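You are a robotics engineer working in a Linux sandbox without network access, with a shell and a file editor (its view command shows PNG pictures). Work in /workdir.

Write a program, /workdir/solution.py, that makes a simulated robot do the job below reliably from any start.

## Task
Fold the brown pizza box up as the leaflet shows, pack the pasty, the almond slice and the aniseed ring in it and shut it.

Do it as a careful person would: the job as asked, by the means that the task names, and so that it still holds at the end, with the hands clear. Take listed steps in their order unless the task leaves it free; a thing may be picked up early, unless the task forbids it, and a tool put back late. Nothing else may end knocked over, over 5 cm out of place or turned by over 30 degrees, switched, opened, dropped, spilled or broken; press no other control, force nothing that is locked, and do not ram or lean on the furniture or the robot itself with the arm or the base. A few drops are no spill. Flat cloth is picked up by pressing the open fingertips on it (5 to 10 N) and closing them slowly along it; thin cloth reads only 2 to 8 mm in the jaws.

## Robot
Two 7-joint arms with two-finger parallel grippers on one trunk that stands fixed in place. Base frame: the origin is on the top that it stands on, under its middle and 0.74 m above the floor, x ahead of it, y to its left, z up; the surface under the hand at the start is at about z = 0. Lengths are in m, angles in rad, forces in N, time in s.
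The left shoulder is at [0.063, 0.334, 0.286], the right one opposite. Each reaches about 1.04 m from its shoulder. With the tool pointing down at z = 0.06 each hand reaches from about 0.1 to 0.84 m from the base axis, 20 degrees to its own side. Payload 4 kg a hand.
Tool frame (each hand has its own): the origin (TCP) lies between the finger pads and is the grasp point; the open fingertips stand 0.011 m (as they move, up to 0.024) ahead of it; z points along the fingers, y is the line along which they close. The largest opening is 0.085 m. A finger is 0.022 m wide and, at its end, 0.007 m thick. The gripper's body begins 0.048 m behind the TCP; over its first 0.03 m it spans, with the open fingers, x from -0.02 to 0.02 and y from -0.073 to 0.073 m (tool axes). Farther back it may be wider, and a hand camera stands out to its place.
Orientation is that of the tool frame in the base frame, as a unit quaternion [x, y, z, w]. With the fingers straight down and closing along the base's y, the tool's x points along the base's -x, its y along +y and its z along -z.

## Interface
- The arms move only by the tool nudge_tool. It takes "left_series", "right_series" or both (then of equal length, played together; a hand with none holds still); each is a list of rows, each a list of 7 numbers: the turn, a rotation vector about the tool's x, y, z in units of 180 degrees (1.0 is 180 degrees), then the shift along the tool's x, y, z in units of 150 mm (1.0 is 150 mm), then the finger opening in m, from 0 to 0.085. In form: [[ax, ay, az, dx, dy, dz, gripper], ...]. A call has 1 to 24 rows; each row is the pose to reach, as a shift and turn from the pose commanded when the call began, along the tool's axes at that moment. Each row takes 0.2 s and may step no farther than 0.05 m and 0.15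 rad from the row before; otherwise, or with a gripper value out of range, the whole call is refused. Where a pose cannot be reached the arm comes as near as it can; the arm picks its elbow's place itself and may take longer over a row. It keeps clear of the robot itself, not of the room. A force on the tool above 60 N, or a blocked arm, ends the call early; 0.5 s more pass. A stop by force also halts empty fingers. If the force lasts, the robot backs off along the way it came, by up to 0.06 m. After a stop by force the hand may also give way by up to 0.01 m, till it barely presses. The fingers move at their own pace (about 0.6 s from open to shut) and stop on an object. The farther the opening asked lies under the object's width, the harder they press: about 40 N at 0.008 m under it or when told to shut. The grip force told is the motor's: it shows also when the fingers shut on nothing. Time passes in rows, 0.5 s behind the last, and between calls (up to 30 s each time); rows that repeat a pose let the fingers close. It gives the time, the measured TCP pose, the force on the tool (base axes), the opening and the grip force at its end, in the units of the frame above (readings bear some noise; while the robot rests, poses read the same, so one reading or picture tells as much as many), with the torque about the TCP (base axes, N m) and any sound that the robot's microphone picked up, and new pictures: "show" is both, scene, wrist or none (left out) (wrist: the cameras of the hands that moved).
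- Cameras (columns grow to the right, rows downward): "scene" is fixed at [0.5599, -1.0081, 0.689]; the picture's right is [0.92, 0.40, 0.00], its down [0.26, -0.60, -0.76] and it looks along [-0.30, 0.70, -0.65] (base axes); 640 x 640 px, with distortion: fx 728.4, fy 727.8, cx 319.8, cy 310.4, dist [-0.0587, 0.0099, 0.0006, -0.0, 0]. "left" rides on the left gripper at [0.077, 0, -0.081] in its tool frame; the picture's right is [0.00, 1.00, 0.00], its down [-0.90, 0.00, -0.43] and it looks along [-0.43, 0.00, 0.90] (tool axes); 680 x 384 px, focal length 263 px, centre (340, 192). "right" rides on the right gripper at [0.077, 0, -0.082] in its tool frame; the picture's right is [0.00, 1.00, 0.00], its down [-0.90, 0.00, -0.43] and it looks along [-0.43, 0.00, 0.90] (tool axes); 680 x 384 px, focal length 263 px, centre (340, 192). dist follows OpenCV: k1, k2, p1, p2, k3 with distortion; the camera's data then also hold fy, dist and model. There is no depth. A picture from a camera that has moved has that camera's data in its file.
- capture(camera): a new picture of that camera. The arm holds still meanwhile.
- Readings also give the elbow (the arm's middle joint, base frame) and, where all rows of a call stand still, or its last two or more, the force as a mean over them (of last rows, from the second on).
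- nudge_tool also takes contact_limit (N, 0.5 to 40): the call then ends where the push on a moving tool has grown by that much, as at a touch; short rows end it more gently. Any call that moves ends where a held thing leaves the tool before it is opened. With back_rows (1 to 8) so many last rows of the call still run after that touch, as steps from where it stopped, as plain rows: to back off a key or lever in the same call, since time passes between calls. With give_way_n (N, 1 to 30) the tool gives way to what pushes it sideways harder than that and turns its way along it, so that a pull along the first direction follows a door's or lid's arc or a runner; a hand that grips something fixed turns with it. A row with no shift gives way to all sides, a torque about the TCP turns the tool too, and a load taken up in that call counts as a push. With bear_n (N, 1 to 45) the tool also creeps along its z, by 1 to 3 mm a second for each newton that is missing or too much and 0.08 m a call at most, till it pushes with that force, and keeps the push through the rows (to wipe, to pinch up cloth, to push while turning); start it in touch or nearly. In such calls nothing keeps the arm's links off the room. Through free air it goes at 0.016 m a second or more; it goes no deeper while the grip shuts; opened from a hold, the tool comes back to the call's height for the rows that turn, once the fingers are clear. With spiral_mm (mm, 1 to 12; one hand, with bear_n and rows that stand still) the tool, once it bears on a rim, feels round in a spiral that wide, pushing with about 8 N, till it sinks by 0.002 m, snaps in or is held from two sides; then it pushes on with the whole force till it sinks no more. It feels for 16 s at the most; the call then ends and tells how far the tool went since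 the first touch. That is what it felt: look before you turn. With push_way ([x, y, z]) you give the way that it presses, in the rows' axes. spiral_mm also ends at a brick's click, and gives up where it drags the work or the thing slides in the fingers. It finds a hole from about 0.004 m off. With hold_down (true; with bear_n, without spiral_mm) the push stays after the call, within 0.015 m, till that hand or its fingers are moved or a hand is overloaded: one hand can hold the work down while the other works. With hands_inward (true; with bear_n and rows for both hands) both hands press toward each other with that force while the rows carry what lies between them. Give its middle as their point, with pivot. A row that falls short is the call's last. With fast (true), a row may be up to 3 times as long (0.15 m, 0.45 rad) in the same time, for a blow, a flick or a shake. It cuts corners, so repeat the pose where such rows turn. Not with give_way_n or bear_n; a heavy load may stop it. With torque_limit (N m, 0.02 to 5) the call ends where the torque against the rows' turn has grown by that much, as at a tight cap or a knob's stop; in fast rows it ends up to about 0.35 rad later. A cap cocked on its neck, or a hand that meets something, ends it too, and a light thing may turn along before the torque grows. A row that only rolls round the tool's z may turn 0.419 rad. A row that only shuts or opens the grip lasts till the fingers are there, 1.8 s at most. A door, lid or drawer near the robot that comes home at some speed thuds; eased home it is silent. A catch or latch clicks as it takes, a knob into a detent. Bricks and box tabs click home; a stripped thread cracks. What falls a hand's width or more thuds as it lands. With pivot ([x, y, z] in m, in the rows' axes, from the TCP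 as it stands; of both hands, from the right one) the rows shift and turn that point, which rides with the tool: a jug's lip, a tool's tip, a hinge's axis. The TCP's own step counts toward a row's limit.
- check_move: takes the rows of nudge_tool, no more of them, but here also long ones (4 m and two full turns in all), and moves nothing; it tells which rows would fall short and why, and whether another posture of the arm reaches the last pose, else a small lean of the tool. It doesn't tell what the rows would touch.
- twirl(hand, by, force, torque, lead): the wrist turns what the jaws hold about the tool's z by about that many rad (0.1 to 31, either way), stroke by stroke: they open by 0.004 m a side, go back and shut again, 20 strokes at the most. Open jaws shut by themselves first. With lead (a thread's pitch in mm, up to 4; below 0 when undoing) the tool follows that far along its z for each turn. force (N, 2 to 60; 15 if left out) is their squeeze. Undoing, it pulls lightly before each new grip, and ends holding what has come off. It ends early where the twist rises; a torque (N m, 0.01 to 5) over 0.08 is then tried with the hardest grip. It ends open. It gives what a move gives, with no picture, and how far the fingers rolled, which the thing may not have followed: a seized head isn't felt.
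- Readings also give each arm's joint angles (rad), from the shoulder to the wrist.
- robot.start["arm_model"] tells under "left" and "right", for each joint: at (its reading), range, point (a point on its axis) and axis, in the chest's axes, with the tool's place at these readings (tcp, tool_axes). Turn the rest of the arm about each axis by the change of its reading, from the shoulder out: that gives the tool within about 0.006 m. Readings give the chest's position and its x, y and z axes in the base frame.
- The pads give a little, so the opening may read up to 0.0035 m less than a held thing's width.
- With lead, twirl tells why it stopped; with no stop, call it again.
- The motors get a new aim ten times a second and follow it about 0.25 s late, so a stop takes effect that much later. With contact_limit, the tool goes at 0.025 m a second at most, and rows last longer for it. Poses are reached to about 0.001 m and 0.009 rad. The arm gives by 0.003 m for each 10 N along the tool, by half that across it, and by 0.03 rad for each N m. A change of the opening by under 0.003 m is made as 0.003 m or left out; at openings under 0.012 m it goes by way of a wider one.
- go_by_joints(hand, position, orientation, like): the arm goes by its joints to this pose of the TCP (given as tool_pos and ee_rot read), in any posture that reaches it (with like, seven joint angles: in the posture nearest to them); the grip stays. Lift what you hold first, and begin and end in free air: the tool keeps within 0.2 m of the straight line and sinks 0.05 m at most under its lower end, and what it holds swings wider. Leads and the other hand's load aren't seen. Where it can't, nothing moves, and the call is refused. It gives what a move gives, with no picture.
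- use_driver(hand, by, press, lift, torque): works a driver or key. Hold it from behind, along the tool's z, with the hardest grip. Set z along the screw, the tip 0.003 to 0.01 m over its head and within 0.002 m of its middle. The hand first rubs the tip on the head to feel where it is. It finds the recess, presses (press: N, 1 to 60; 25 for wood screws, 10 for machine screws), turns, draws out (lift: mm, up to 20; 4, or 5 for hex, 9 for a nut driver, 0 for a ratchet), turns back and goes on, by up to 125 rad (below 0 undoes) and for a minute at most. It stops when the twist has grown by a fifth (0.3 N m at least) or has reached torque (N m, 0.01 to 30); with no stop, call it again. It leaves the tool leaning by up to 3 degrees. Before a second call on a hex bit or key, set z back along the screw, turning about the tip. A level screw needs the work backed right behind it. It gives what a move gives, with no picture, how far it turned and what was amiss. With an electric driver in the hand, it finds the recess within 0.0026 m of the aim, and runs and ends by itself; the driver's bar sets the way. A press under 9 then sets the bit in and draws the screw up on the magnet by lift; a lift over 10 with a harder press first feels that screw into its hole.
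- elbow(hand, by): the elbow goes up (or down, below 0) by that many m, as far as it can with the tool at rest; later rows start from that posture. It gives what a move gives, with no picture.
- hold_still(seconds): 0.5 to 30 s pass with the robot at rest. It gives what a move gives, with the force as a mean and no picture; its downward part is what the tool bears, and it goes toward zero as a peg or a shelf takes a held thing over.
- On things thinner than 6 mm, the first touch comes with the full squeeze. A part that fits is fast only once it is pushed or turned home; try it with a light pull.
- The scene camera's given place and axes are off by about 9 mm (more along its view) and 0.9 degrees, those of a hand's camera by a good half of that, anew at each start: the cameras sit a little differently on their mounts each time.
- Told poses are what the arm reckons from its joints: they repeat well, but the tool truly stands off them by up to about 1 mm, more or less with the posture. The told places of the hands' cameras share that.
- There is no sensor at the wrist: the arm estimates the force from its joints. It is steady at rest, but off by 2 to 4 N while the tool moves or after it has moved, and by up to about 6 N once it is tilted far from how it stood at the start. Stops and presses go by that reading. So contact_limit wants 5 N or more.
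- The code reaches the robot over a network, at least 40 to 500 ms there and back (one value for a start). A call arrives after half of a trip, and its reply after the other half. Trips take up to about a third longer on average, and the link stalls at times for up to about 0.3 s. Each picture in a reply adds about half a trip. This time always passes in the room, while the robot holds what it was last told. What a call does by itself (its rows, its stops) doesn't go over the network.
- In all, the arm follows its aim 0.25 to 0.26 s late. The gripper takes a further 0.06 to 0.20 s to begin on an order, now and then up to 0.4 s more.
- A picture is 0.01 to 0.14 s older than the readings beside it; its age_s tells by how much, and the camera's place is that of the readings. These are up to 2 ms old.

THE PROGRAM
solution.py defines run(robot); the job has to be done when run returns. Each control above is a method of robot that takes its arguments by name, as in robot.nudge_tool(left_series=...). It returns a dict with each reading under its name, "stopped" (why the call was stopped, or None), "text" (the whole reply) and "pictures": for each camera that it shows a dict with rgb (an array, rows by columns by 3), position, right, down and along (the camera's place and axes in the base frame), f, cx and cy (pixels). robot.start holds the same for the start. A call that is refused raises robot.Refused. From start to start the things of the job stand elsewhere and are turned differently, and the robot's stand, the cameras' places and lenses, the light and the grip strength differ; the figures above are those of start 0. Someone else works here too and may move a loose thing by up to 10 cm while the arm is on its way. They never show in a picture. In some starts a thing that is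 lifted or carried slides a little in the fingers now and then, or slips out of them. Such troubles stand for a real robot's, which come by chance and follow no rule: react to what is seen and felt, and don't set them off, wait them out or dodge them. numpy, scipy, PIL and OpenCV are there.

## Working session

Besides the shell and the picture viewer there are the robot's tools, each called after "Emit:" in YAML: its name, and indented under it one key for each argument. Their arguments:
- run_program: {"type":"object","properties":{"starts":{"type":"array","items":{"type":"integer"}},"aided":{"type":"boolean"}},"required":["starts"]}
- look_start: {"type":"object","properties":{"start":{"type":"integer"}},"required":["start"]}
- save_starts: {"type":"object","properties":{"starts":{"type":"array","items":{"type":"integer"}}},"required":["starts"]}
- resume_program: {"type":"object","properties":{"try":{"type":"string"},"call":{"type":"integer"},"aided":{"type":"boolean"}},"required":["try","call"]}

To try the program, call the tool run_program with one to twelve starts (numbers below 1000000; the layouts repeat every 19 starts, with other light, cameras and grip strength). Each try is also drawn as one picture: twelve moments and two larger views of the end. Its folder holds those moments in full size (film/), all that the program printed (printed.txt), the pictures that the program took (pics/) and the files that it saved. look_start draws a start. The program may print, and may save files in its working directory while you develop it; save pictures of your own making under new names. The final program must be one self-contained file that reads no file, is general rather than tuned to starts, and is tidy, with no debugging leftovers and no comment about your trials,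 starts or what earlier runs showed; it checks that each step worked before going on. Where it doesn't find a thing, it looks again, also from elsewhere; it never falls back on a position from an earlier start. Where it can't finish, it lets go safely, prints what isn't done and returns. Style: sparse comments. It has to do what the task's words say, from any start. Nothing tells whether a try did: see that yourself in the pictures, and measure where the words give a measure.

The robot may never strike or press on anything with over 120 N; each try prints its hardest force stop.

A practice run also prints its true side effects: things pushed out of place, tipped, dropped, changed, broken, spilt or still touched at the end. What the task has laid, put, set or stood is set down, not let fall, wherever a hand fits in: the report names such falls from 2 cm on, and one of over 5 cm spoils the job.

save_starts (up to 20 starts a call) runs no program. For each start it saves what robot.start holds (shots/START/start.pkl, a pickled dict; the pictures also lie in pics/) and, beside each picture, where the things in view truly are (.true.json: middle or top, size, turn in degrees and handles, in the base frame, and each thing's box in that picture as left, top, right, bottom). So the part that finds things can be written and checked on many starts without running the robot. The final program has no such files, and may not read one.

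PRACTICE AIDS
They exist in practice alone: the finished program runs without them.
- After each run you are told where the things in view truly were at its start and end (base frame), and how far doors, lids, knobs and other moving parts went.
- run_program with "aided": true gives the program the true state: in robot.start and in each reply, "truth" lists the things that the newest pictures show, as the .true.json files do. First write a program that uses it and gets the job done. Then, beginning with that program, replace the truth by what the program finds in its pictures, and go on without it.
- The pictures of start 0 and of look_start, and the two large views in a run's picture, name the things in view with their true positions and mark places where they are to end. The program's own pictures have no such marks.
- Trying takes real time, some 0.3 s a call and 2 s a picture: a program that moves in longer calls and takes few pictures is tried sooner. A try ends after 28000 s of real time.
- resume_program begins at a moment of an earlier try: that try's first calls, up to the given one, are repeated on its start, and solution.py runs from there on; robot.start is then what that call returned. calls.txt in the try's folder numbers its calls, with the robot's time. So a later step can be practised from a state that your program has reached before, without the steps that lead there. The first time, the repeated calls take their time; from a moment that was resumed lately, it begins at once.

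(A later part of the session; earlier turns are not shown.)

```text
truly, at the start (base frame, m): brown pizza box middle [0.275, -0.416, 0.002], turned 19.0 degrees; pasty middle [0.527, -0.6, 0.023], turned -44.0 degrees; brown pizza box inside top [0.274, -0.414, 0.003], turned 19.0 degrees; almond slice middle [0.585, -0.54, 0.023], turned -44.0 degrees; aniseed ring middle [0.643, -0.478, 0.022], turned -44.0 degrees; brown pizza box leaflet middle [0.442, -0.115, 0.133], turned -51.0 degrees; brown pizza box inner wall middle [0.325, -0.563, 0.002], turned to 0.0 degrees (shut 90.0, open 0.0); brown pizza box wall top middle [0.318, -0.542, 0.002], turned to 0.0 degrees (shut 90.0, open 0.0); brown pizza box right front ear middle [0.411, -0.488, 0.002], turned to 0.0 degrees (shut 90.0, open 0.0); brown pizza box front wall middle [0.311, -0.521, 0.002], turned to -0.0 degrees (shut 90.0, open 0.0); baking board middle [0.585, -0.54, 0.006], turned -44.0 degrees; brown pizza box left front ear middle [0.211, -0.556, 0.002], turned to 0.0 degrees (shut 90.0, open 0.0); brown pizza box right side middle [0.375, -0.382, 0.002], turned to 0.0 degrees (shut 90.0, open 0.0); brown pizza box right lid wing middle [0.295, -0.178, 0.002], turned to 0.0 degrees (shut 90.0, open 0.0); brown pizza box lid flap middle [0.173, -0.116, 0.002], turned to 0.0 degrees (shut 90.0, open 0.0); brown pizza box left side middle [0.175, -0.45, 0.002], turned to 0.0 degrees (shut 90.0, open 0.0)
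truly, at the end (base frame, m): brown pizza box inside top [0.337, -0.354, 0.003], turned 85.0 degrees; brown pizza box left lid wing middle [0.329, -0.436, 0.023], turned to 86.9 degrees (shut 90.0, open 0.0); brown pizza box left side middle [0.331, -0.441, 0.021], turned to 89.0 degrees (shut 90.0, open 0.0); brown pizza box leaflet middle [0.454, -0.083, 0.133], turned -57.0 degrees; brown pizza box lid middle [0.334, -0.354, 0.037], turned to 91.1 degrees (shut 90.0, open 0.0); brown pizza box wall top middle [0.427, -0.362, 0.04], turned to 85.1 degrees (shut 90.0, open 0.0); brown pizza box back wall middle [0.248, -0.346, 0.021], turned to 90.6 degrees (shut 90.0, open 0.0); brown pizza box inner wall middle [0.423, -0.362, 0.021], turned to 93.8 degrees (shut 90.0, open 0.0); brown pizza box front wall middle [0.43, -0.362, 0.021], turned to 89.2 degrees (shut 90.0, open 0.0); brown pizza box right side middle [0.347, -0.268, 0.021], turned to 89.5 degrees (shut 90.0, open 0.0)
truly, parts that move: brown pizza box inner wall turns from 90 (shut) to 0 (open) degrees: 0 at the start, 0 to 108.6 on the way, 93.8 at the end; brown pizza box wall top turns from 90 (shut) to 0 (open) degrees: 0 at the start, 0 to 89.3 on the way, 85.1 at the end; brown pizza box right front ear turns from 90 (shut) to 0 (open) degrees: 0 at the start, -73.6 to 145.6 on the way, 89.5 at the end; brown pizza box front wall turns from 90 (shut) to 0 (open) degrees: -0 at the start, -0 to 90.7 on the way, 89.2 at the end; brown pizza box left front ear turns from 90 (shut) to 0 (open) degrees: 0 at the start, -68.1 to 143.3 on the way, 89.5 at the end; brown pizza box right side turns from 90 (shut) to 0 (open) degrees: 0 at the start, 0 to 159 on the way, 89.5 at the end; brown pizza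 box right lid wing turns from 90 (shut) to 0 (open) degrees: 0 at the start, 0 to 102.6 on the way, 87 at the end; brown pizza box lid flap turns from 90 (shut) to 0 (open) degrees: 0 at the start, -0.7 to 163.8 on the way, 93.9 at the end

start 109: the program ran to its end; ended at 994 s after 474 calls; force stops 0; side effects: none; picture: runs/070_start109/film.png
truly, at the start (base frame, m): brown pizza box middle [0.269, -0.413, 0.002], turned 25.0 degrees; pasty middle [0.454, -0.612, 0.023], turned -34.0 degrees; brown pizza box inside top [0.269, -0.411, 0.003], turned 25.0 degrees; almond slice middle [0.501, -0.543, 0.023], turned -34.0 degrees; aniseed ring middle [0.548, -0.472, 0.022], turned -34.0 degrees; baking board middle [0.501, -0.543, 0.006], turned -34.0 degrees; brown pizza box leaflet middle [0.519, -0.118, 0.133], turned -34.0 degrees; brown pizza box right front ear middle [0.412, -0.469, 0.002], turned to 0.0 degrees (shut 90.0, open 0.0); brown pizza box inner wall middle [0.335, -0.553, 0.002], turned to 0.0 degrees (shut 90.0, open 0.0); brown pizza box wall top middle [0.326, -0.533, 0.002], turned to 0.0 degrees (shut 90.0, open 0.0); brown pizza box front wall middle [0.316, -0.513, 0.002], turned to -0.0 degrees (shut 90.0, open 0.0); brown pizza box right side middle [0.365, -0.368, 0.002], turned to 0.0 degrees (shut 90.0, open 0.0); brown pizza box left front ear middle [0.221, -0.558, 0.002], turned to 0.0 degrees (shut 90.0, open 0.0); brown pizza box left side middle [0.174, -0.457, 0.002], turned to 0.0 degrees (shut 90.0, open 0.0); brown pizza box right back ear middle [0.318, -0.268, 0.002], turned to 0.0 degrees (shut 90.0, open 0.0); brown pizza box right lid wing middle [0.264, -0.173, 0.002], turned to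 0.0 degrees (shut 90.0, open 0.0)
truly, at the end (base frame, m): brown pizza box inside top [0.365, -0.368, 0.003], turned -57.0 degrees; brown pizza box wall top middle [0.289, -0.417, 0.04], turned to 84.9 degrees (shut 90.0, open 0.0); brown pizza box right lid wing middle [0.41, -0.437, 0.022], turned to 86.9 degrees (shut 90.0, open 0.0); brown pizza box lid middle [0.367, -0.366, 0.037], turned to 91.1 degrees (shut 90.0, open 0.0); brown pizza box right side middle [0.411, -0.442, 0.021], turned to 89.3 degrees (shut 90.0, open 0.0); brown pizza box inner wall middle [0.292, -0.415, 0.021], turned to 94.0 degrees (shut 90.0, open 0.0); brown pizza box front wall middle [0.286, -0.419, 0.021], turned to 89.2 degrees (shut 90.0, open 0.0); baking board middle [0.501, -0.543, 0.006], turned -34.0 degrees; brown pizza box left side middle [0.316, -0.296, 0.021], turned to 89.4 degrees (shut 90.0, open 0.0); brown pizza box back wall middle [0.44, -0.319, 0.021], turned to 90.7 degrees (shut 90.0, open 0.0); brown pizza box leaflet middle [0.519, -0.118, 0.133], turned -34.0 degrees
truly, parts that move: brown pizza box right front ear turns from 90 (shut) to 0 (open) degrees: 0 at the start, -73.3 to 145.5 on the way, 89.5 at the end; brown pizza box inner wall turns from 90 (shut) to 0 (open) degrees: 0 at the start, 0 to 108.9 on the way, 94 at the end; brown pizza box wall top turns from 90 (shut) to 0 (open) degrees: 0 at the start, 0 to 88.8 on the way, 84.9 at the end; brown pizza box front wall turns from 90 (shut) to 0 (open) degrees: -0 at the start, -0 to 90.7 on the way, 89.2 at the end; brown pizza box right side turns from 90 (shut) to 0 (open) degrees: 0 at the start, 0 to 158.9 on the way, 89.3 at the end; brown pizza box left front ear turns from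 90 (shut) to 0 (open) degrees: 0 at the start, -69.9 to 142 on the way, 89.5 at the end; brown pizza box left side turns from 90 (shut) to 0 (open) degrees: 0 at the start, 0 to 157.8 on the way, 89.4 at the end; brown pizza box right back ear turns from 90 (shut) to 0 (open) degrees: 0 at the start, -73.2 to 144.7 on the way, 85.6 at the end

start 110: the program ran to its end; ended at 1173 s after 470 calls; force stops 0; side effects: none; picture: runs/070_start110/film.png
truly, at the start (base frame, m): brown pizza box middle [0.306, -0.419, 0.002], turned 51.0 degrees; pasty middle [0.619, -0.518, 0.023], turned 136.0 degrees; brown pizza box inside top [0.305, -0.418, 0.003], turned 51.0 degrees; almond slice middle [0.56, -0.577, 0.023], turned 136.0 degrees; aniseed ring middle [0.5, -0.638, 0.022], turned 136.0 degrees; brown pizza box leaflet middle [0.468, -0.113, 0.133], turned -52.0 degrees; brown pizza box front wall middle [0.393, -0.488, 0.002], turned to -0.0 degrees (shut 90.0, open 0.0); brown pizza box wall top middle [0.41, -0.502, 0.002], turned to 0.0 degrees (shut 90.0, open 0.0); brown pizza box inner wall middle [0.427, -0.516, 0.002], turned to 0.0 degrees (shut 90.0, open 0.0); brown pizza box right front ear middle [0.459, -0.407, 0.002], turned to 0.0 degrees (shut 90.0, open 0.0); brown pizza box left front ear middle [0.328, -0.571, 0.002], turned to 0.0 degrees (shut 90.0, open 0.0); brown pizza box right side middle [0.372, -0.337, 0.002], turned to 0.0 degrees (shut 90.0, open 0.0); brown pizza box left side middle [0.24, -0.502, 0.002], turned to 0.0 degrees (shut 90.0, open 0.0); baking board middle [0.56, -0.577, 0.006], turned 136.0 degrees; brown pizza box back wall middle [0.22, -0.35, 0.002], turned to -0.0 degrees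 (shut 90.0, open 0.0); brown pizza box right back ear middle [0.286, -0.268, 0.002], turned to 0.0 degrees (shut 90.0, open 0.0)
truly, at the end (base frame, m): brown pizza box inside top [0.354, -0.341, 0.003], turned -56.0 degrees; brown pizza box wall top middle [0.279, -0.391, 0.04], turned to 84.1 degrees (shut 90.0, open 0.0); brown pizza box right lid wing middle [0.401, -0.41, 0.023], turned to 86.9 degrees (shut 90.0, open 0.0); brown pizza box right side middle [0.401, -0.414, 0.021], turned to 89.3 degrees (shut 90.0, open 0.0); brown pizza box lid middle [0.356, -0.34, 0.037], turned to 90.8 degrees (shut 90.0, open 0.0); brown pizza box inner wall middle [0.282, -0.389, 0.022], turned to 94.8 degrees (shut 90.0, open 0.0); brown pizza box front wall middle [0.276, -0.393, 0.021], turned to 89.2 degrees (shut 90.0, open 0.0); brown pizza box leaflet middle [0.468, -0.113, 0.133], turned -52.0 degrees; brown pizza box back wall middle [0.429, -0.291, 0.021], turned to 90.6 degrees (shut 90.0, open 0.0); brown pizza box left side middle [0.304, -0.27, 0.021], turned to 89.3 degrees (shut 90.0, open 0.0); baking board middle [0.56, -0.577, 0.006], turned 136.0 degrees
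truly, parts that move: brown pizza box front wall turns from 90 (shut) to 0 (open) degrees: -0 at the start, -0 to 90.7 on the way, 89.2 at the end; brown pizza box wall top turns from 90 (shut) to 0 (open) degrees: 0 at the start, 0 to 87.6 on the way, 84.1 at the end; brown pizza box inner wall turns from 90 (shut) to 0 (open) degrees: 0 at the start, 0 to 109.2 on the way, 94.8 at the end; brown pizza box right front ear turns from 90 (shut) to 0 (open) degrees: 0 at the start, -73.2 to 146.4 on the way, 89.5 at the end; brown pizza box left front ear turns from 90 (shut) to 0 (open) degrees: 0 at the start, -72.6 to 142.1 on the way, 89.5 at the end; brown pizza box right side turns from 90 (shut) to 0 (open) degrees: 0 at the start, 0 to 158.9 on the way, 89.3 at the end; brown pizza box left side turns from 90 (shut) to 0 (open) degrees: 0 at the start, 0 to 158.6 on the way, 89.3 at the end; brown pizza box back wall turns from 90 (shut) to 0 (open) degrees: -0 at the start, -0.3 to 90.7 on the way, 90.6 at the end

start 111: the program ran to its end; ended at 1417 s after 576 calls; force stops 0; side effects: none; picture: runs/070_start111/film.png
truly, at the start (base frame, m): brown pizza box middle [0.189, -0.168, 0.002], turned 20.0 degrees; pasty middle [0.276, -0.525, 0.023], turned -41.0 degrees; brown pizza box inside top [0.188, -0.166, 0.003], turned 20.0 degrees; almond slice middle [0.331, -0.462, 0.023], turned -41.0 degrees; aniseed ring middle [0.387, -0.398, 0.022], turned -41.0 degrees; brown pizza box leaflet middle [0.442, -0.05, 0.133], turned -55.0 degrees; baking board middle [0.331, -0.462, 0.006], turned -41.0 degrees; brown pizza box right side middle [0.288, -0.132, 0.002], turned to 0.0 degrees (shut 90.0, open 0.0); brown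 pizza box right front ear middle [0.326, -0.237, 0.002], turned to 0.0 degrees (shut 90.0, open 0.0); brown pizza box right back ear middle [0.25, -0.029, 0.002], turned to 0.0 degrees (shut 90.0, open 0.0); brown pizza box inner wall middle [0.241, -0.314, 0.002], turned to 0.0 degrees (shut 90.0, open 0.0)
truly, at the end (base frame, m): brown pizza box middle [0.199, -0.186, 0.002], turned -26.0 degrees; brown pizza box inside top [0.2, -0.184, 0.003], turned -26.0 degrees; brown pizza box leaflet middle [0.442, -0.05, 0.133], turned -55.0 degrees; baking board middle [0.331, -0.462, 0.006], turned -41.0 degrees; brown pizza box back wall middle [0.239, -0.103, 0.021], turned to 90.5 degrees (shut 90.0, open 0.0); brown pizza box left back ear middle [0.179, -0.078, 0.02], turned to 89.8 degrees (shut 90.0, open 0.0); brown pizza box wall top middle [0.16, -0.265, 0.04], turned to 87.6 degrees (shut 90.0, open 0.0); brown pizza box right side middle [0.277, -0.223, 0.021], turned to 89.4 degrees (shut 90.0, open 0.0); brown pizza box right lid wing middle [0.275, -0.219, 0.022], turned to 87.0 degrees (shut 90.0, open 0.0)
truly, parts that move: brown pizza box right side turns from 90 (shut) to 0 (open) degrees: 0 at the start, 0 to 158.5 on the way, 89.4 at the end; brown pizza box right front ear turns from 90 (shut) to 0 (open) degrees: 0 at the start, -72 to 144.1 on the way, 89.5 at the end; brown pizza box right back ear turns from 90 (shut) to 0 (open) degrees: 0 at the start, -72 to 143.5 on the way, 89.1 at the end; brown pizza box inner wall turns from 90 (shut) to 0 (open) degrees: 0 at the start, 0 to 108.9 on the way, 91.4 at the end; brown pizza box right lid wing turns from 90 (shut) to 0 (open) degrees: 0 at the start, 0 to 102 on the way, 87 at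 the end; brown pizza box lid turns from 90 (shut) to 0 (open) degrees: 0 at the start, -0.3 to 91.7 on the way, 91.7 at the end; brown pizza box lid flap turns from 90 (shut) to 0 (open) degrees: 0 at the start, -1.3 to 166.6 on the way, 94.1 at the end; brown pizza box back wall turns from 90 (shut) to 0 (open) degrees: -0 at the start, -0.3 to 90.8 on the way, 90.5 at the end

start 112: the program ran to its end; ended at 1600 s after 639 calls; force stops 0; side effects: none; picture: runs/070_start112/film.png
truly, at the start (base frame, m): brown pizza box middle [0.06, -0.16, 0.002], turned -5.0 degrees; pasty middle [0.356, -0.493, 0.023], turned 82.0 degrees; almond slice middle [0.273, -0.482, 0.023], turned 82.0 degrees; aniseed ring middle [0.189, -0.471, 0.022], turned 82.0 degrees; brown pizza box leaflet middle [0.412, -0.047, 0.133], turned -89.0 degrees; baking board middle [0.273, -0.482, 0.006], turned 82.0 degrees; brown pizza box right back ear middle [0.174, -0.059, 0.002], turned to 0.0 degrees (shut 90.0, open 0.0)
truly, at the end (base frame, m): brown pizza box inside top [0.187, -0.066, 0.003], turned -1.0 degrees; brown pizza box leaflet middle [0.412, -0.047, 0.133], turned -89.0 degrees; brown pizza box back wall middle [0.188, 0.023, 0.021], turned to 90.6 degrees (shut 90.0, open 0.0); baking board middle [0.273, -0.482, 0.006], turned 82.0 degrees; brown pizza box lid middle [0.187, -0.064, 0.037], turned to 90.9 degrees (shut 90.0, open 0.0); brown pizza box right lid wing middle [0.27, -0.067, 0.023], turned to 86.9 degrees (shut 90.0, open 0.0); brown pizza box right side middle [0.274, -0.069, 0.021], turned to 89.0 degrees (shut 90.0, open 0.0); brown pizza box left lid wing middle [0.104, -0.065, 0.023], turned to 87.0 degrees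 (shut 90.0, open 0.0); brown pizza box wall top middle [0.186, -0.157, 0.04], turned to 88.3 degrees (shut 90.0, open 0.0); brown pizza box left side middle [0.101, -0.067, 0.021], turned to 89.9 degrees (shut 90.0, open 0.0); brown pizza box lid flap middle [0.186, -0.149, 0.02], turned to 92.7 degrees (shut 90.0, open 0.0); brown pizza box inner wall middle [0.186, -0.153, 0.021], turned to 90.6 degrees (shut 90.0, open 0.0); brown pizza box front wall middle [0.186, -0.16, 0.021], turned to 89.2 degrees (shut 90.0, open 0.0)
truly, parts that move: brown pizza box right back ear turns from 90 (shut) to 0 (open) degrees: 0 at the start, -71.9 to 146.2 on the way, 88.3 at the end; brown pizza box right lid wing turns from 90 (shut) to 0 (open) degrees: 0 at the start, 0 to 103.6 on the way, 86.9 at the end; brown pizza box lid flap turns from 90 (shut) to 0 (open) degrees: 0 at the start, -0.6 to 164.9 on the way, 92.7 at the end; brown pizza box lid turns from 90 (shut) to 0 (open) degrees: 0 at the start, -0.4 to 90.9 on the way, 90.9 at the end; brown pizza box left back ear turns from 90 (shut) to 0 (open) degrees: 0 at the start, -69.7 to 144 on the way, 90 at the end; brown pizza box back wall turns from 90 (shut) to 0 (open) degrees: -0 at the start, -0.1 to 90.8 on the way, 90.6 at the end; brown pizza box left side turns from 90 (shut) to 0 (open) degrees: 0 at the start, 0 to 157.8 on the way, 89.9 at the end; brown pizza box left lid wing turns from 90 (shut) to 0 (open) degrees: 0 at the start, 0 to 102.8 on the way, 87 at the end

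start 113: the program ran to its end; ended at 1094 s after 465 calls; force stops 0; side effects: none; picture: runs/070_start113/film.png
truly, at the start (base frame, m): brown pizza box middle [0.278, -0.421, 0.002], turned 44.0 degrees; pasty middle [0.636, -0.512, 0.023], turned 115.0 degrees; brown pizza box inside top [0.276, -0.42, 0.003], turned 44.0 degrees; almond slice middle [0.56, -0.547, 0.023], turned 115.0 degrees; aniseed ring middle [0.482, -0.582, 0.022], turned 115.0 degrees; brown pizza box leaflet middle [0.444, -0.128, 0.133], turned -59.0 degrees; brown pizza box inner wall middle [0.385, -0.533, 0.002], turned to 0.0 degrees (shut 90.0, open 0.0); brown pizza box wall top middle [0.369, -0.517, 0.002], turned to 0.0 degrees (shut 90.0, open 0.0); baking board middle [0.56, -0.547, 0.006], turned 115.0 degrees; brown pizza box front wall middle [0.354, -0.501, 0.002], turned to -0.0 degrees (shut 90.0, open 0.0); brown pizza box left front ear middle [0.278, -0.574, 0.002], turned to 0.0 degrees (shut 90.0, open 0.0); brown pizza box right front ear middle [0.431, -0.429, 0.002], turned to 0.0 degrees (shut 90.0, open 0.0); brown pizza box left side middle [0.201, -0.494, 0.002], turned to 0.0 degrees (shut 90.0, open 0.0); brown pizza box right side middle [0.354, -0.348, 0.002], turned to 0.0 degrees (shut 90.0, open 0.0); brown pizza box right back ear middle [0.278, -0.269, 0.002], turned to 0.0 degrees (shut 90.0, open 0.0); brown pizza box right lid wing middle [0.197, -0.196, 0.002], turned to 0.0 degrees (shut 90.0, open 0.0)
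truly, at the end (base frame, m): brown pizza box inside top [0.296, -0.409, 0.003], turned 61.0 degrees; brown pizza box wall top middle [0.374, -0.453, 0.04], turned to 87.5 degrees (shut 90.0, open 0.0); brown pizza box lid middle [0.293, -0.407, 0.037], turned to 90.7 degrees (shut 90.0, open 0.0); brown pizza box left lid wing middle [0.254, -0.481, 0.023], turned to 87.0 degrees (shut 90.0, open 0.0); brown pizza box left side middle [0.254, -0.485, 0.021], turned to 89.6 degrees (shut 90.0, open 0.0); brown pizza box lid flap middle [0.367, -0.449, 0.021], turned to 95.7 degrees (shut 90.0, open 0.0); brown pizza box front wall middle [0.377, -0.455, 0.021], turned to 89.2 degrees (shut 90.0, open 0.0); brown pizza box leaflet middle [0.444, -0.128, 0.133], turned -59.0 degrees; brown pizza box right side middle [0.34, -0.334, 0.021], turned to 89.8 degrees (shut 90.0, open 0.0); brown pizza box back wall middle [0.217, -0.365, 0.021], turned to 90.6 degrees (shut 90.0, open 0.0); baking board middle [0.56, -0.547, 0.006], turned 115.0 degrees
truly, parts that move: brown pizza box inner wall turns from 90 (shut) to 0 (open) degrees: 0 at the start, 0 to 109.2 on the way, 91.4 at the end; brown pizza box wall top turns from 90 (shut) to 0 (open) degrees: 0 at the start, 0 to 89.4 on the way, 87.5 at the end; brown pizza box front wall turns from 90 (shut) to 0 (open) degrees: -0 at the start, -0 to 90.7 on the way, 89.2 at the end; brown pizza box left front ear turns from 90 (shut) to 0 (open) degrees: 0 at the start, -69.9 to 144.5 on the way, 89.5 at the end; brown pizza box right front ear turns from 90 (shut) to 0 (open) degrees: 0 at the start, -74.6 to 145.8 on the way, 89.5 at the end; brown pizza box left side turns from 90 (shut) to 0 (open) degrees: 0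 at the start, 0 to 157.8 on the way, 89.6 at the end; brown pizza box right side turns from 90 (shut) to 0 (open) degrees: 0 at the start, 0 to 159.3 on the way, 89.8 at the end; brown pizza box right back ear turns from 90 (shut) to 0 (open) degrees: 0 at the start, -74.5 to 149.9 on the way, 89.1 at the end
```

```bash
cd /workdir; grep -n -i "stop\|block\|refus" runs/070_start106/calls.txt | head -40; wc -l runs/070_start106/calls.txt; ls runs/070_start106; head -5 runs/070_start106/calls.txt
```

```text
716 runs/070_start106/calls.txt
calls.txt
film
film.png
pics
printed.txt
solution.py
1 0.8 s nudge_tool
2 1.7 s nudge_tool
3 1.8 s capture
4 1.9 s capture
5 9.9 s go_by_joints
```

View /workdir/runs/070_start106/film.png

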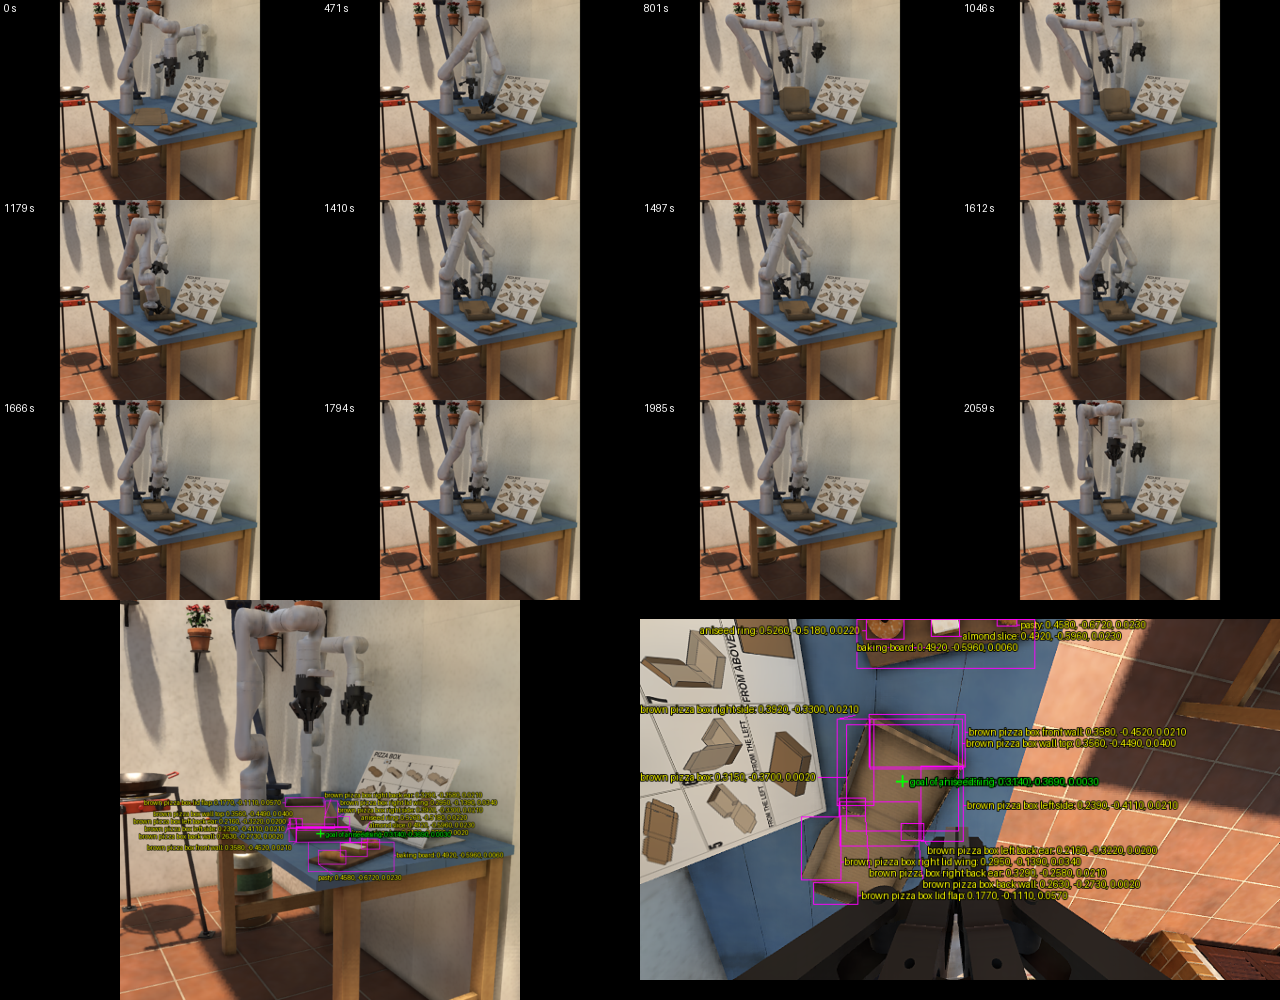

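```bash
cd /workdir && cat runs/070_start106/printed.txt; awk '{print $4,$5,$6,$7,$8,$9,$10}' runs/070_start106/calls.txt | sort | uniq -c; ls runs/070_start106/pics | wc -l; ls runs/070_start106/pics | grep png | tr '\n' ' ' | sed 's/.png//g; s/_scene/s/g; s/_left/l/g; s/_right/r/g'
```

```text
Stopped: there is no room to fold up the back wall. Not done: fold the box, pack the pastries, shut the box.
    331 capture      
    131 go_by_joints      
    254 nudge_tool      
668
000l 000r 000s 003l 004r 009l 010r 011s 015l 020l 024r 027r 030r 034l 040l 041r 042s 044r 045s 058l 059r 060s 066r 067s 073l 074r 075s 080l 081r 082s 084r 085s 097l 098r 099s 104l 105r 106s 108l 109s 116l 117r 118s 122r 123s 127l 128r 129s 131r 132s 138l 139r 140s 145l 146r 147s 149r 150s 156l 157r 158s 161l 162r 163s 165r 166s 172l 173r 174s 178l 179r 180s 182r 183s 191l 192r 193s 197l 198r 199s 201r 202s 213l 214r 215s 219l 220r 221s 223r 224s 229l 230r 231s 237r 238s 244l 245r 246s 251l 252r 253s 255l 256s 263l 264r 265s 269l 270r 271s 273l 274s 279l 280r 281s 286r 287s 289l 290r 291s 295l 296r 297s 299l 300s 305l 306r 307s 311r 312s 314l 315r 316s 320l 321r 322s 324l 325s 330l 331r 332s 337r 338s 340l 341r 342s 346l 347r 348s 350l 351s 356l 357r 358s 362r 363s 365l 366r 367s 371l 372r 373s 375l 376s 381l 382r 383s 388r 389s 391l 392r 393s 397l 398r 399s 403r 404s 408l 409s 411l 412s 417l 418r 419s 423r 424s 426l 427r 428s 432l 433r 434s 436l 437s 442l 443r 444s 448r 449s 451l 452r 453s 457l 458r 459s 461l 462s 467l 468r 469s 474r 475s 479l 480s 483r 484s 486l 487r 488s 493l 494r 495s 497l 498s 503l 504r 505s 509r 510s 512l 513r 514s 518l 519r 520s 522l 523s 528l 529r 530s 534r 535s 540l 541r 542s 544l 545s 550l 551r 552s 556l 557r 558s 563r 564s 568l 569s 571l 572r 573s 576r 577s 580l 581s 587l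 588r 589s 594r 595s 599l 600s 602l 603r 604s 610l 611r 612s 619r 620s 624l 625s 627r 628s 637l 638r 639s 644l 645r 646s 648l 649s 657l 658r 659s 662l 663r 664s 666l 667s 677l 678r 679s 682l 683r 684s 687l 688r 689s 692l 693r 694s 697l 698r 699s 702l 703r 704s 707l 708r 709s 712l 713r 714s 717l 718r 719s 722l 723r 724s 727l 728r 729s 732l 733r 734s 
```

```bash
cd /workdir && cat src/45_steps.py && cat src/70_rig.py
```

```text
# ---------------------------------------------------------------- the leaflet's steps

# One hand makes one of the moves, the other one of the helps. The box passes through the stages,
# and afterwards the sums of the named folds have to lie in the wanted ranges.
Step = namedtuple('Step', 'name moves helps stages wanted clicks', defaults=[0])
SIDES = {1: 'right', -1: 'left'}
HINGED_LID = ('back wall', 'lid')
FLAT_LID = dict.fromkeys(HINGED_LID, 0)
WINGS = [('right wing',), ('left wing',)]
FRONT = ('front wall', 'rim', 'inner wall')
SPRINGY = [HINGED_LID, ('flap',), *WINGS, FRONT[:1]]
ROLLED = dict.fromkeys([*FRONT, 'right front ear', 'left front ear', 'right side', 'left side'], 90)


def floor_holds(*force):
    return holds((0, 0), (25, 50), np.array(force, float))


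def lid_holds(*force):
    return holds((0, 215), (35, 40), np.array(force, float))


def fold_side(side, folds):
    name, ears = SIDES[side] + ' side', {f'{SIDES[side]} {end} ear': -35 for end in ('front', 'back')}
    return Step('fold up the ' + name, creases(name, 36.5, (0, -25, 25, -50, 50), 153, 18, 7),
                floor_holds(11 * side, 0, -43), [folds | {name: 45}, folds | {name: 90} | ears],
                {(name,): (80, 120)})


def fold_ear(side, end, folds):
    name = SIDES[side] + (' back ear' if end > 0 else ' front ear')
    return Step('turn in the ' + name, ear_tucks(side, end), floor_holds(0, 0, -22),
                [folds | {name: 86}], {(name,): (55, 180)})


def lift_front(folds):
    moves = [Move(raise_front(roll, lean), EASY - 0.7 * abs(lean))
             for lean in (0, 12, -12, 24, -24) for roll in (90, -90)]
    return Step('fold up the front wall', moves, floor_holds(0, -9, -43),
                [folds | dict(zip(FRONT, (38, 12, 9)))], {FRONT[:1]: (22, 95)})


def fold_front(folds):
    roll = np.clip(folds['rim'] + folds['inner wall'] + 10, 30, 90)
    moves = [Move(roll_front(min(folds['front wall'], 50), roll, camera_side, lean), EASY - 1.15 * abs(lean))
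             for lean in (0, 10, -10, 18, -18) for camera_side in (0, 180)]
    stages = [folds | dict(zip(FRONT, angles)) for angles in ((48, 58, 22), (52, 50, 64))]
    return Step('roll in the front wall', moves, floor_holds(0, -3, -35),
                [*stages, folds | ROLLED | {'rim': 81, 'inner wall': 98}],
                {FRONT[:1]: (78, 110), FRONT[2:]: (0, 180)})


def lock_front(folds):
    moves = [Move(press_rim(down(camera_side) @ turn(Y, lean)), EASY - abs(lean) / 2)
             for lean in (0, 15, -15, 30, -30) for camera_side in (0, 180)]
    return Step('click the tabs home', moves, floor_holds(0, 0, -15), [folds | ROLLED], {}, clicks=2)


def loosen_lid(folds):
    moves = [Move(prise_lid(along, roll, lean), EASY - 0.7 * abs(lean))
             for lean in (0, 12, -12, 24, -24) for along in (0, 35, -35) for roll in (90, -90)]
    return Step('lift the lid off the table', moves, floor_holds(0, 5, -38),
                [folds | {'lid': 45}, folds | {'back wall': 1, 'lid': 15}], {HINGED_LID: (9, 90)})


def fold_back_wall(folds):
    last = folds.get('flap', 0) > 45
    moves = [Move(raise_lid(folds['back wall'], folds['lid'], LID + (1.4 if last else FLAP),
                            camera_side, lean, 7 if last else 1), EASY - abs(lean) / 4)
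             for lean in (0, 25, -25) for camera_side in (0, 180, 90)]
    stages = [folds | dict(zip(HINGED_LID, angles)) for angles in ((0, 30), (0, 60), (90, 45), (38, 35))]
    return Step('fold up the back wall', moves, floor_holds(0, 0, -25), stages,
                {('back wall',): (22, 90), HINGED_LID: (50, 110)})


def lay_lid_back(folds):
    moves = [Move(lay_back(folds['back wall'], folds['lid'], turn(X, -tilt) @ turn(Y, lean) @ down(roll)),
                  EASY) for tilt in (0, 20) for lean in (0, 25, -25) for roll in (0, 180, -90)]
    return Step('lay the lid back', moves, floor_holds(0, 0, -25),
                [folds, folds | FLAT_LID, folds | {'back wall': 4, 'lid': 14}], {HINGED_LID: (0, 28)})


def fold_wing(side, folds):
    name = SIDES[side] + ' wing'
    return Step('crease the ' + name, creases(name, 28.5, (265, 228, 190), 100, 9, 0.5),
                lid_holds(11 * side, 0, -43), [folds | FLAT_LID, folds | {name: 53}], {(name,): (30, 110)})


def fold_flap(folds):
    return Step('fold in the flap', creases('flap', FLAP, (0, -35, 35), 160, 9, 6), lid_holds(0, 9, -43),
                [folds | FLAT_LID, folds | {'flap': 45}, folds | {'flap': 94}], {('flap',): (80, 120)})


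def lower_lid(folds):
    moves, helps = ([Move(carry_lid(side, folds['back wall'], folds['lid'], folds[name + ' wing'],
                                    camera_side, tilt), EASY - abs(tilt + 15) / 8)
                     for tilt in (-15, 0, -30, 15, -45, 28, -60) for camera_side in (0, 180)]
                    for side, name in SIDES.items())
    stages = [folds | {'back wall': 60, 'lid': 40},
              folds | {'back wall': 82, 'lid': 69, 'right wing': 87, 'left wing': 87}]
    return Step('lead the wings into the box', moves, helps, stages,
                {HINGED_LID: (132, 190)} | dict.fromkeys(WINGS, (70, 120)))


def shut_lid(folds):
    leans = [(0, 0)] + [(tilt, toward) for tilt in (18, 35) for toward in range(0, 181, 45)]
    moves = [Move(press_lid(down(roll, tilt, toward)), EASY - tilt / 10)
             for tilt, toward in leans for roll in (0, 90, 180, -90)]
    return Step('press the lid shut', moves, [], [folds | {'back wall': 90, 'lid': 91}],
                {HINGED_LID: (176, 190)})


# The steps within a list may be taken in any order.
FOLDING = [[partial(fold_side, side) for side in SIDES],
           [partial(fold_ear, side, end) for end in (1, -1) for side in SIDES],
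           [lift_front], [fold_front], [lock_front], [loosen_lid], [fold_back_wall], [lay_lid_back],
           [partial(fold_wing, side) for side in SIDES] + [fold_flap], [fold_back_wall]]
SHUTTING = [[lower_lid], [shut_lid]]


# ---------------------------------------------------------------- the robot

TABLE_TOP = Solid(pose_of(-500 * Z, np.eye(3)), (3000, 3000, 500))


class Rig:
    """Moves the arms and takes the pictures."""

    def __init__(self, robot):
        self.robot = robot
        self.arms = [Arm(name, robot.start) for name in ('left', 'right')]
        self.mounts = {camera: np.zeros(6) for camera in ('left', 'right', 'scene')}
        self.clicks = 0

    def other(self, arm):
        return self.arms[arm is self.arms[0]]

    def views(self, *cameras):
        places = {arm.name: {'position': (arm.pose @ [*CAMERA, 1])[:3] / 1000} for arm in self.arms}
        solids = ROBOT_BODY + [solid for arm in self.arms for solid in arm.solids]
        return [View(camera, self.robot.capture(camera=camera)['pictures'][camera] | places.get(camera, {}),
                     self.mounts, solids) for camera in cameras or self.mounts]

    def note(self, reply):
        self.clicks += sum(line.count('click') for line in re.findall('heard:.*', reply['text']))
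        for arm in self.arms:
            arm.read(reply)
            if reply['stopped'] or arm.name + ' hand out of reach' in reply['text']:
                arm.aim = arm.pose
        return reply

    def play(self, tracks, frame=np.eye(4), stride=30, carrying=False, **options):
        """Takes one or both arms through waypoints, which are given in a frame."""
        now = {arm: (arm.aim, arm.gap) for arm in self.arms}
        rows = []
        for ways in zip(*tracks.values()):
            legs = {}
            for arm, way in zip(tracks, ways):
                way = moved(way, frame)
                start, end = now[arm][0], arm.loaded(way.pose, way.force, way.at)
                twist = Rotation.from_matrix(start[:3, :3].T @ end[:3, :3]).as_rotvec()
                legs[arm] = start, (end - start)[:3, 3], twist, way.gap
            count = 1 + int(max(max(norm(shift) / stride, norm(twist) / 0.12) for _, shift, twist, _ in legs.values()))
            for part in np.arange(1, count + 1) / count:
                for arm, (start, shift, twist, gap) in legs.items():
                    axes = start[:3, :3] @ Rotation.from_rotvec(part * twist).as_matrix()
                    now = now | {arm: (pose_of(start[:3, 3] + part * shift, axes), gap)}
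                rows.append(now)
            rows += [now] * round(5 * ways[0].pause)
        while rows:
            batch, rows = rows[:24], rows[24:]
            reply = self.send(batch, [arm for arm in self.arms if arm in tracks or arm.aim is not now[arm][0]], options)
            if 'held thing left' in (reply['stopped'] or ''):
                if carrying and all(arm.squeeze < 0.4 for arm in tracks):
                    raise Failed('a pastry slipped from the fingers')
                rows = batch[int(re.search(r'row (\d+)', reply['stopped'])[1]) - 1:] + rows
            elif reply['stopped'] or 'out of reach' in reply['text']:
                raise Failed(reply['stopped'] or re.search('.*out of reach.*', reply['text'])[0])

    def feel_through(self, arm, ways, frame):
        while ways:
            count = next((i + 1 for i, way in enumerate(ways) if way.check), len(ways))
            self.play({arm: ways[:count]}, frame)
            way, ways = moved(ways[count - 1], frame), ways[count:]
            if way.check == 'grip':
                opening = np.inf
                while arm.opening < opening - 0.5:
                    opening = arm.opening
                    self.play({arm: [way]})
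                if arm.opening > 5 * CARD:
                    raise Failed('the card has jammed')
            elif way.check == 'free':
                if norm(arm.force) > 14:
                    raise Failed('the card has jammed')
            elif way.check:
                along = way.force / norm(way.force)
                farther = ((arm.pose @ np.linalg.inv(way.pose) @ [*way.at, 1])[:3] - way.at) @ along
                frame = shifted(frame, np.clip(farther if way.check == 'touch' else -farther, -5, 5) * along)

    def send(self, rows, arms, options):
        series = {}
        for arm in arms:
            changes = np.linalg.inv(arm.aim) @ [row[arm][0] for row in rows]
            series[arm.name + '_series'] = np.c_[
                Rotation.from_matrix(changes[:, :3, :3]).as_rotvec() / np.pi, changes[:, :3, 3] / 150,
                [np.clip(row[arm][1], 0, 85) / 1000 for row in rows]].tolist()
        reply = self.robot.nudge_tool(**series, **options)
        for arm in arms:
            arm.aim, arm.gap = rows[-1][arm]
        return self.note(reply)

    def nudge(self, arm, by=(0, 0, 0), gap=None, **options):
        way = Way(shifted(arm.aim, by), arm.gap if gap is None else gap)
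        self.play({arm: [way]}, **options)

    def let_go(self):
        """Takes the load off both hands, frees the fingers and lifts them."""
        self.play({arm: [Way(arm.pose, arm.gap)] for arm in self.arms})
        for arm in sorted(self.arms, key=lambda arm: -arm.pose[2, 3]):
            if arm.opening > 1.5 and arm.squeeze > 1:
                self.nudge(arm, gap=min(85, arm.opening + 12))
            if arm.pose[2, 3] < 100:
                self.nudge(arm, (100 - arm.pose[2, 3]) * Z)

    def grip_gently(self, arm, width):
        """Shuts the fingers bit by bit, each time from a wider gap, till they just hold and keep holding."""
        for gap in np.arange(width + 0.3, width - 9, -0.35):
            self.play({arm: [Way(arm.aim, gap + 5, pause=0.6), Way(arm.aim, gap, pause=0.8)]})
            if arm.squeeze > 1.7:
                self.play({arm: [Way(arm.aim, gap, pause=1.6)]})
                if arm.squeeze > 1.2:
                    return
        raise Failed('there is nothing between the fingers')

    def swing(self, arm, joints):
        pose = arm.links(joints)[2]
        reply = self.robot.go_by_joints(
            hand=arm.name, position=(pose[:3, 3] / 1000).tolist(), like=(joints * arm.signs).tolist(),
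            orientation=Rotation.from_matrix(pose[:3, :3]).as_quat().tolist())
        arm.aim = pose
        if self.note(reply)['stopped']:
            raise Failed(reply['stopped'])

    def travel(self, part, solids):
        """Takes an arm to the start of its part if a way is free, and tells whether it did."""
        arm, other, gap = part.arm, self.other(part.arm), part.ways[0].gap
        if gap < arm.gap:
            self.nudge(arm, gap=gap)
        if arm.opening > arm.gap + 2 and arm.squeeze > 2:
            self.nudge(arm, gap=85)
            self.nudge(arm, 50 * Z)
        route = plan_route(arm, part.joints[0], arm.gap, solids + [TABLE_TOP], other.balls(other.joints, other.gap))
        if route is None:
            return False
        try:
            for target in route:
                if abs(arm.links(target)[2] - arm.aim).max() > 0.02 or abs(target - arm.joints).max() > 0.25:
                    self.swing(arm, target)
        except self.robot.Refused:
            return False
        if gap != arm.gap:
            self.nudge(arm, gap=gap)
        return True

    def bring(self, parts, solids):
        """Takes arms to the starts of their parts; one that has none waits out of the way."""
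        busy = {part.arm: part for part in parts}
        goals = {arm: plan_rest(arm, parts, solids) for arm in self.arms if arm not in busy} | busy
        waiting = list(goals)
        for attempt in range(5):
            waiting = [arm for arm in waiting if not self.travel(goals[arm], solids)]
            if not waiting:
                return
            if attempt:
                stuck, other = waiting = [waiting[0], self.other(waiting[0])]
                passage = goals[stuck]._replace(joints=np.linspace(stuck.joints, goals[stuck].joints[0], 9))
                self.travel(plan_rest(other, [passage], solids), solids)
        raise Failed('the arms find no free way')
```

```bash
cd /workdir && cat dev/pp.py; cat > /tmp/seq.py <<'E'
import sys,cv2,numpy as np,glob
run=sys.argv[1]; cam=sys.argv[2]
nums=[int(a) for a in sys.argv[3:]]
ims=[]
for n in nums:
    im=cv2.imread(f'/workdir/runs/{run}/pics/{n:03d}_{cam}.png')
    if cam=='scene': im=cv2.resize(im[40:500,0:520],(390,345))
    else: im=cv2.resize(im,(390,220))
    cv2.putText(im,str(n),(5,22),0,0.8,(0,255,255),2); ims.append(im)
while len(ims)%4: ims.append(0*ims[0])
cv2.imwrite('/tmp/o.png',np.vstack([np.hstack(ims[i:i+4]) for i in range(0,len(ims),4)]))
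E
python /tmp/seq.py 070_start106 scene 246 253 265 271 281 291 297 307 316 322 332 342 348 358 367 373
```

```text
# pp.py RUN:CALL ... -> /tmp/o.png (the pictures of these capture calls)
import cv2,numpy as np,glob,pickle,sys
def path(run,n):
    log,_=pickle.load(open(f'/workdir/runs/{run}/log.pkl','rb')); caps=[l['n'] for l in log if l['call']=='capture']
    F=sorted(glob.glob(f'/workdir/runs/{run}/pics/*.png'),key=lambda f:int(f.split('/')[-1].split('_')[0]))[-len(caps):]
    return F[int(np.argmin(abs(np.array(caps)-n)))]
if __name__=='__main__':
    I=[]
    for a in sys.argv[1:]:
        im=cv2.resize(cv2.imread(path(a.split(':')[0],int(a.split(':')[1]))),(680,384)); cv2.putText(im,a,(5,20),0,.6,(0,255,0),2); I.append(im)
    I+=[0*I[0]]*(len(I)%2); cv2.imwrite('/tmp/o.png',np.vstack([np.hstack(I[i:i+2]) for i in range(0,len(I),2)]))
```

View /tmp/o.png

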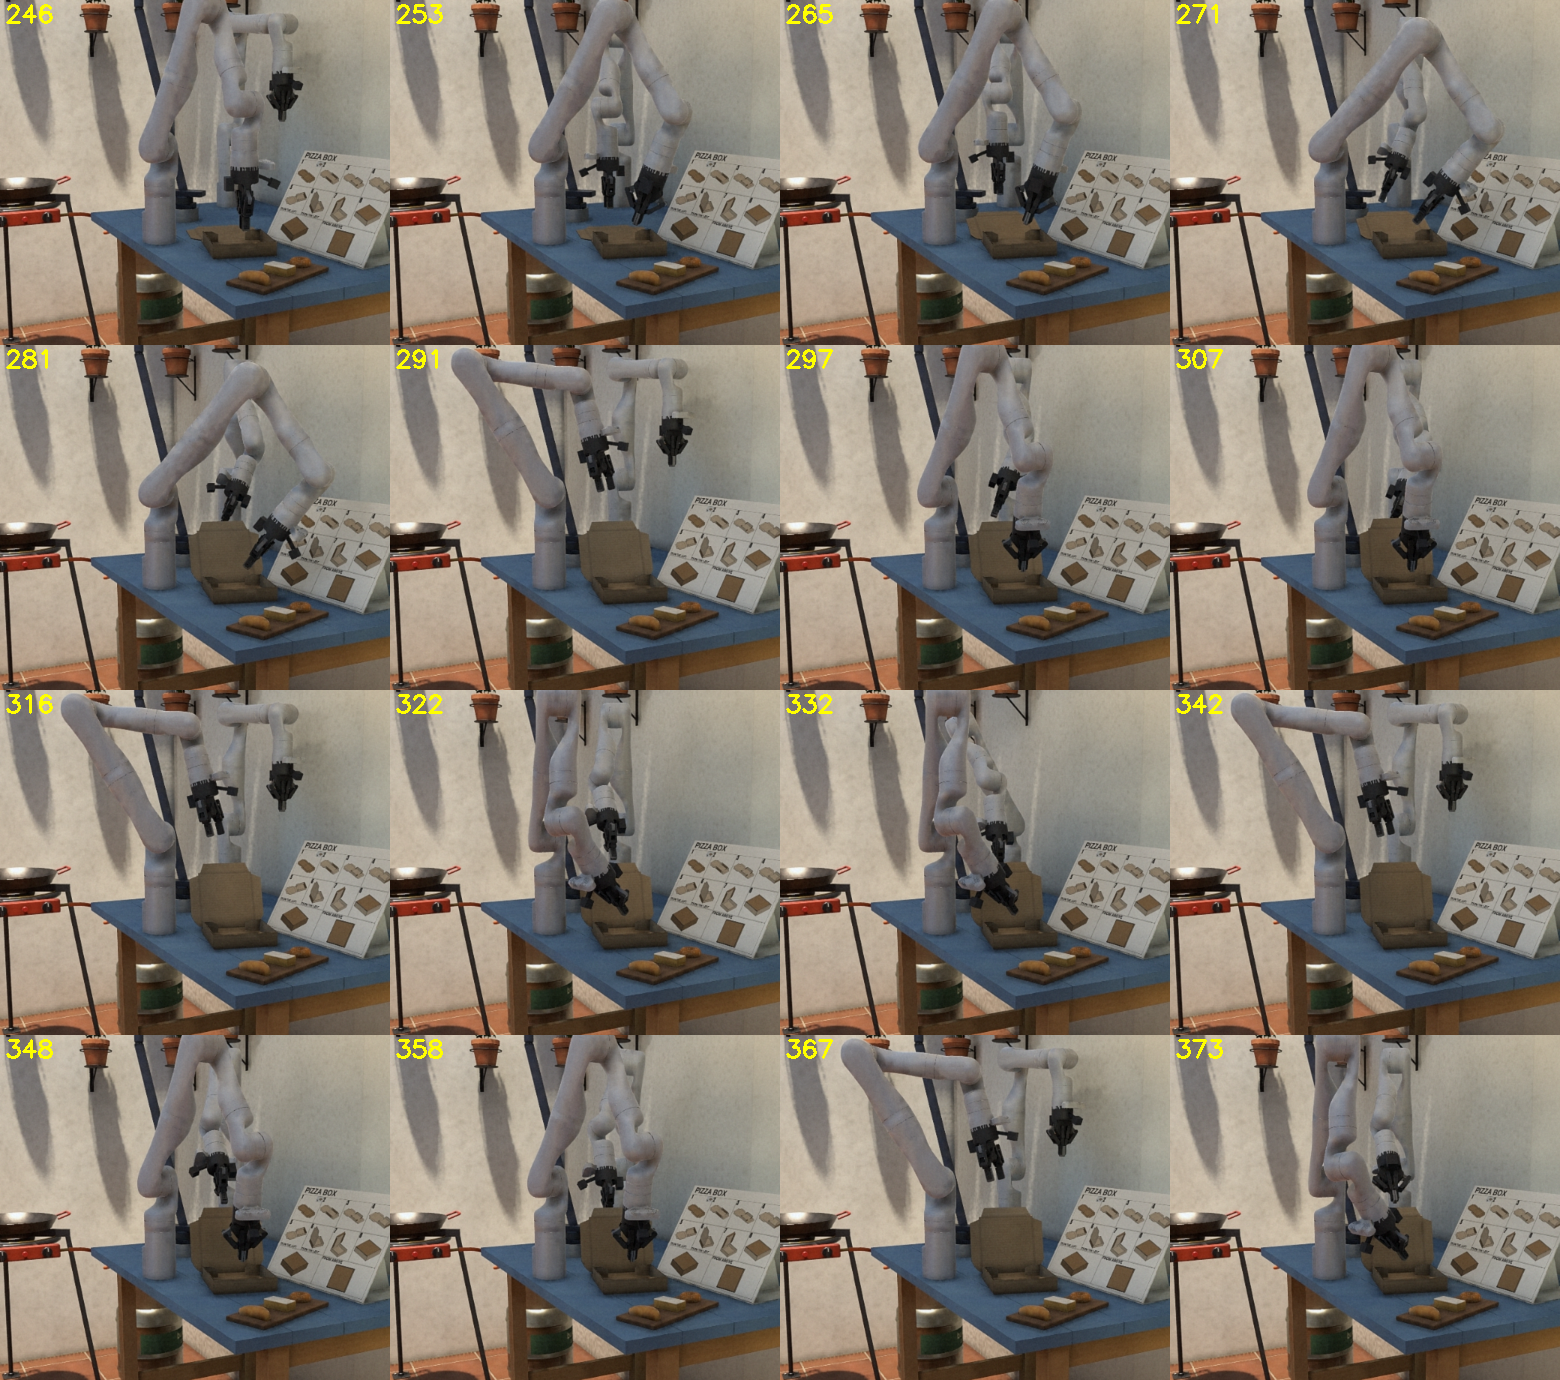

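```bash
cd /workdir && cat > /tmp/seq2.py <<'E'
import sys,cv2,numpy as np,glob
run=sys.argv[1]
ims=[]
for n in sys.argv[2:]:
    f=glob.glob(f'/workdir/runs/{run}/pics/{int(n):03d}_*.png')[0]
    im=cv2.imread(f)
    if 'scene' in f: im=cv2.resize(im[240:432,150:490],(680,384),interpolation=cv2.INTER_CUBIC)
    im=cv2.convertScaleAbs(im,alpha=1.4)
    cv2.putText(im,str(n),(5,22),0,0.8,(0,255,255),2); ims.append(im)
while len(ims)%2: ims.append(0*ims[0])
cv2.imwrite('/tmp/o.png',np.vstack([np.hstack(ims[i:i+2]) for i in range(0,len(ims),2)]))
E
python /tmp/seq2.py 070_start106 237 246 273 281 286 291 311 316
```

```text
(no output)
```

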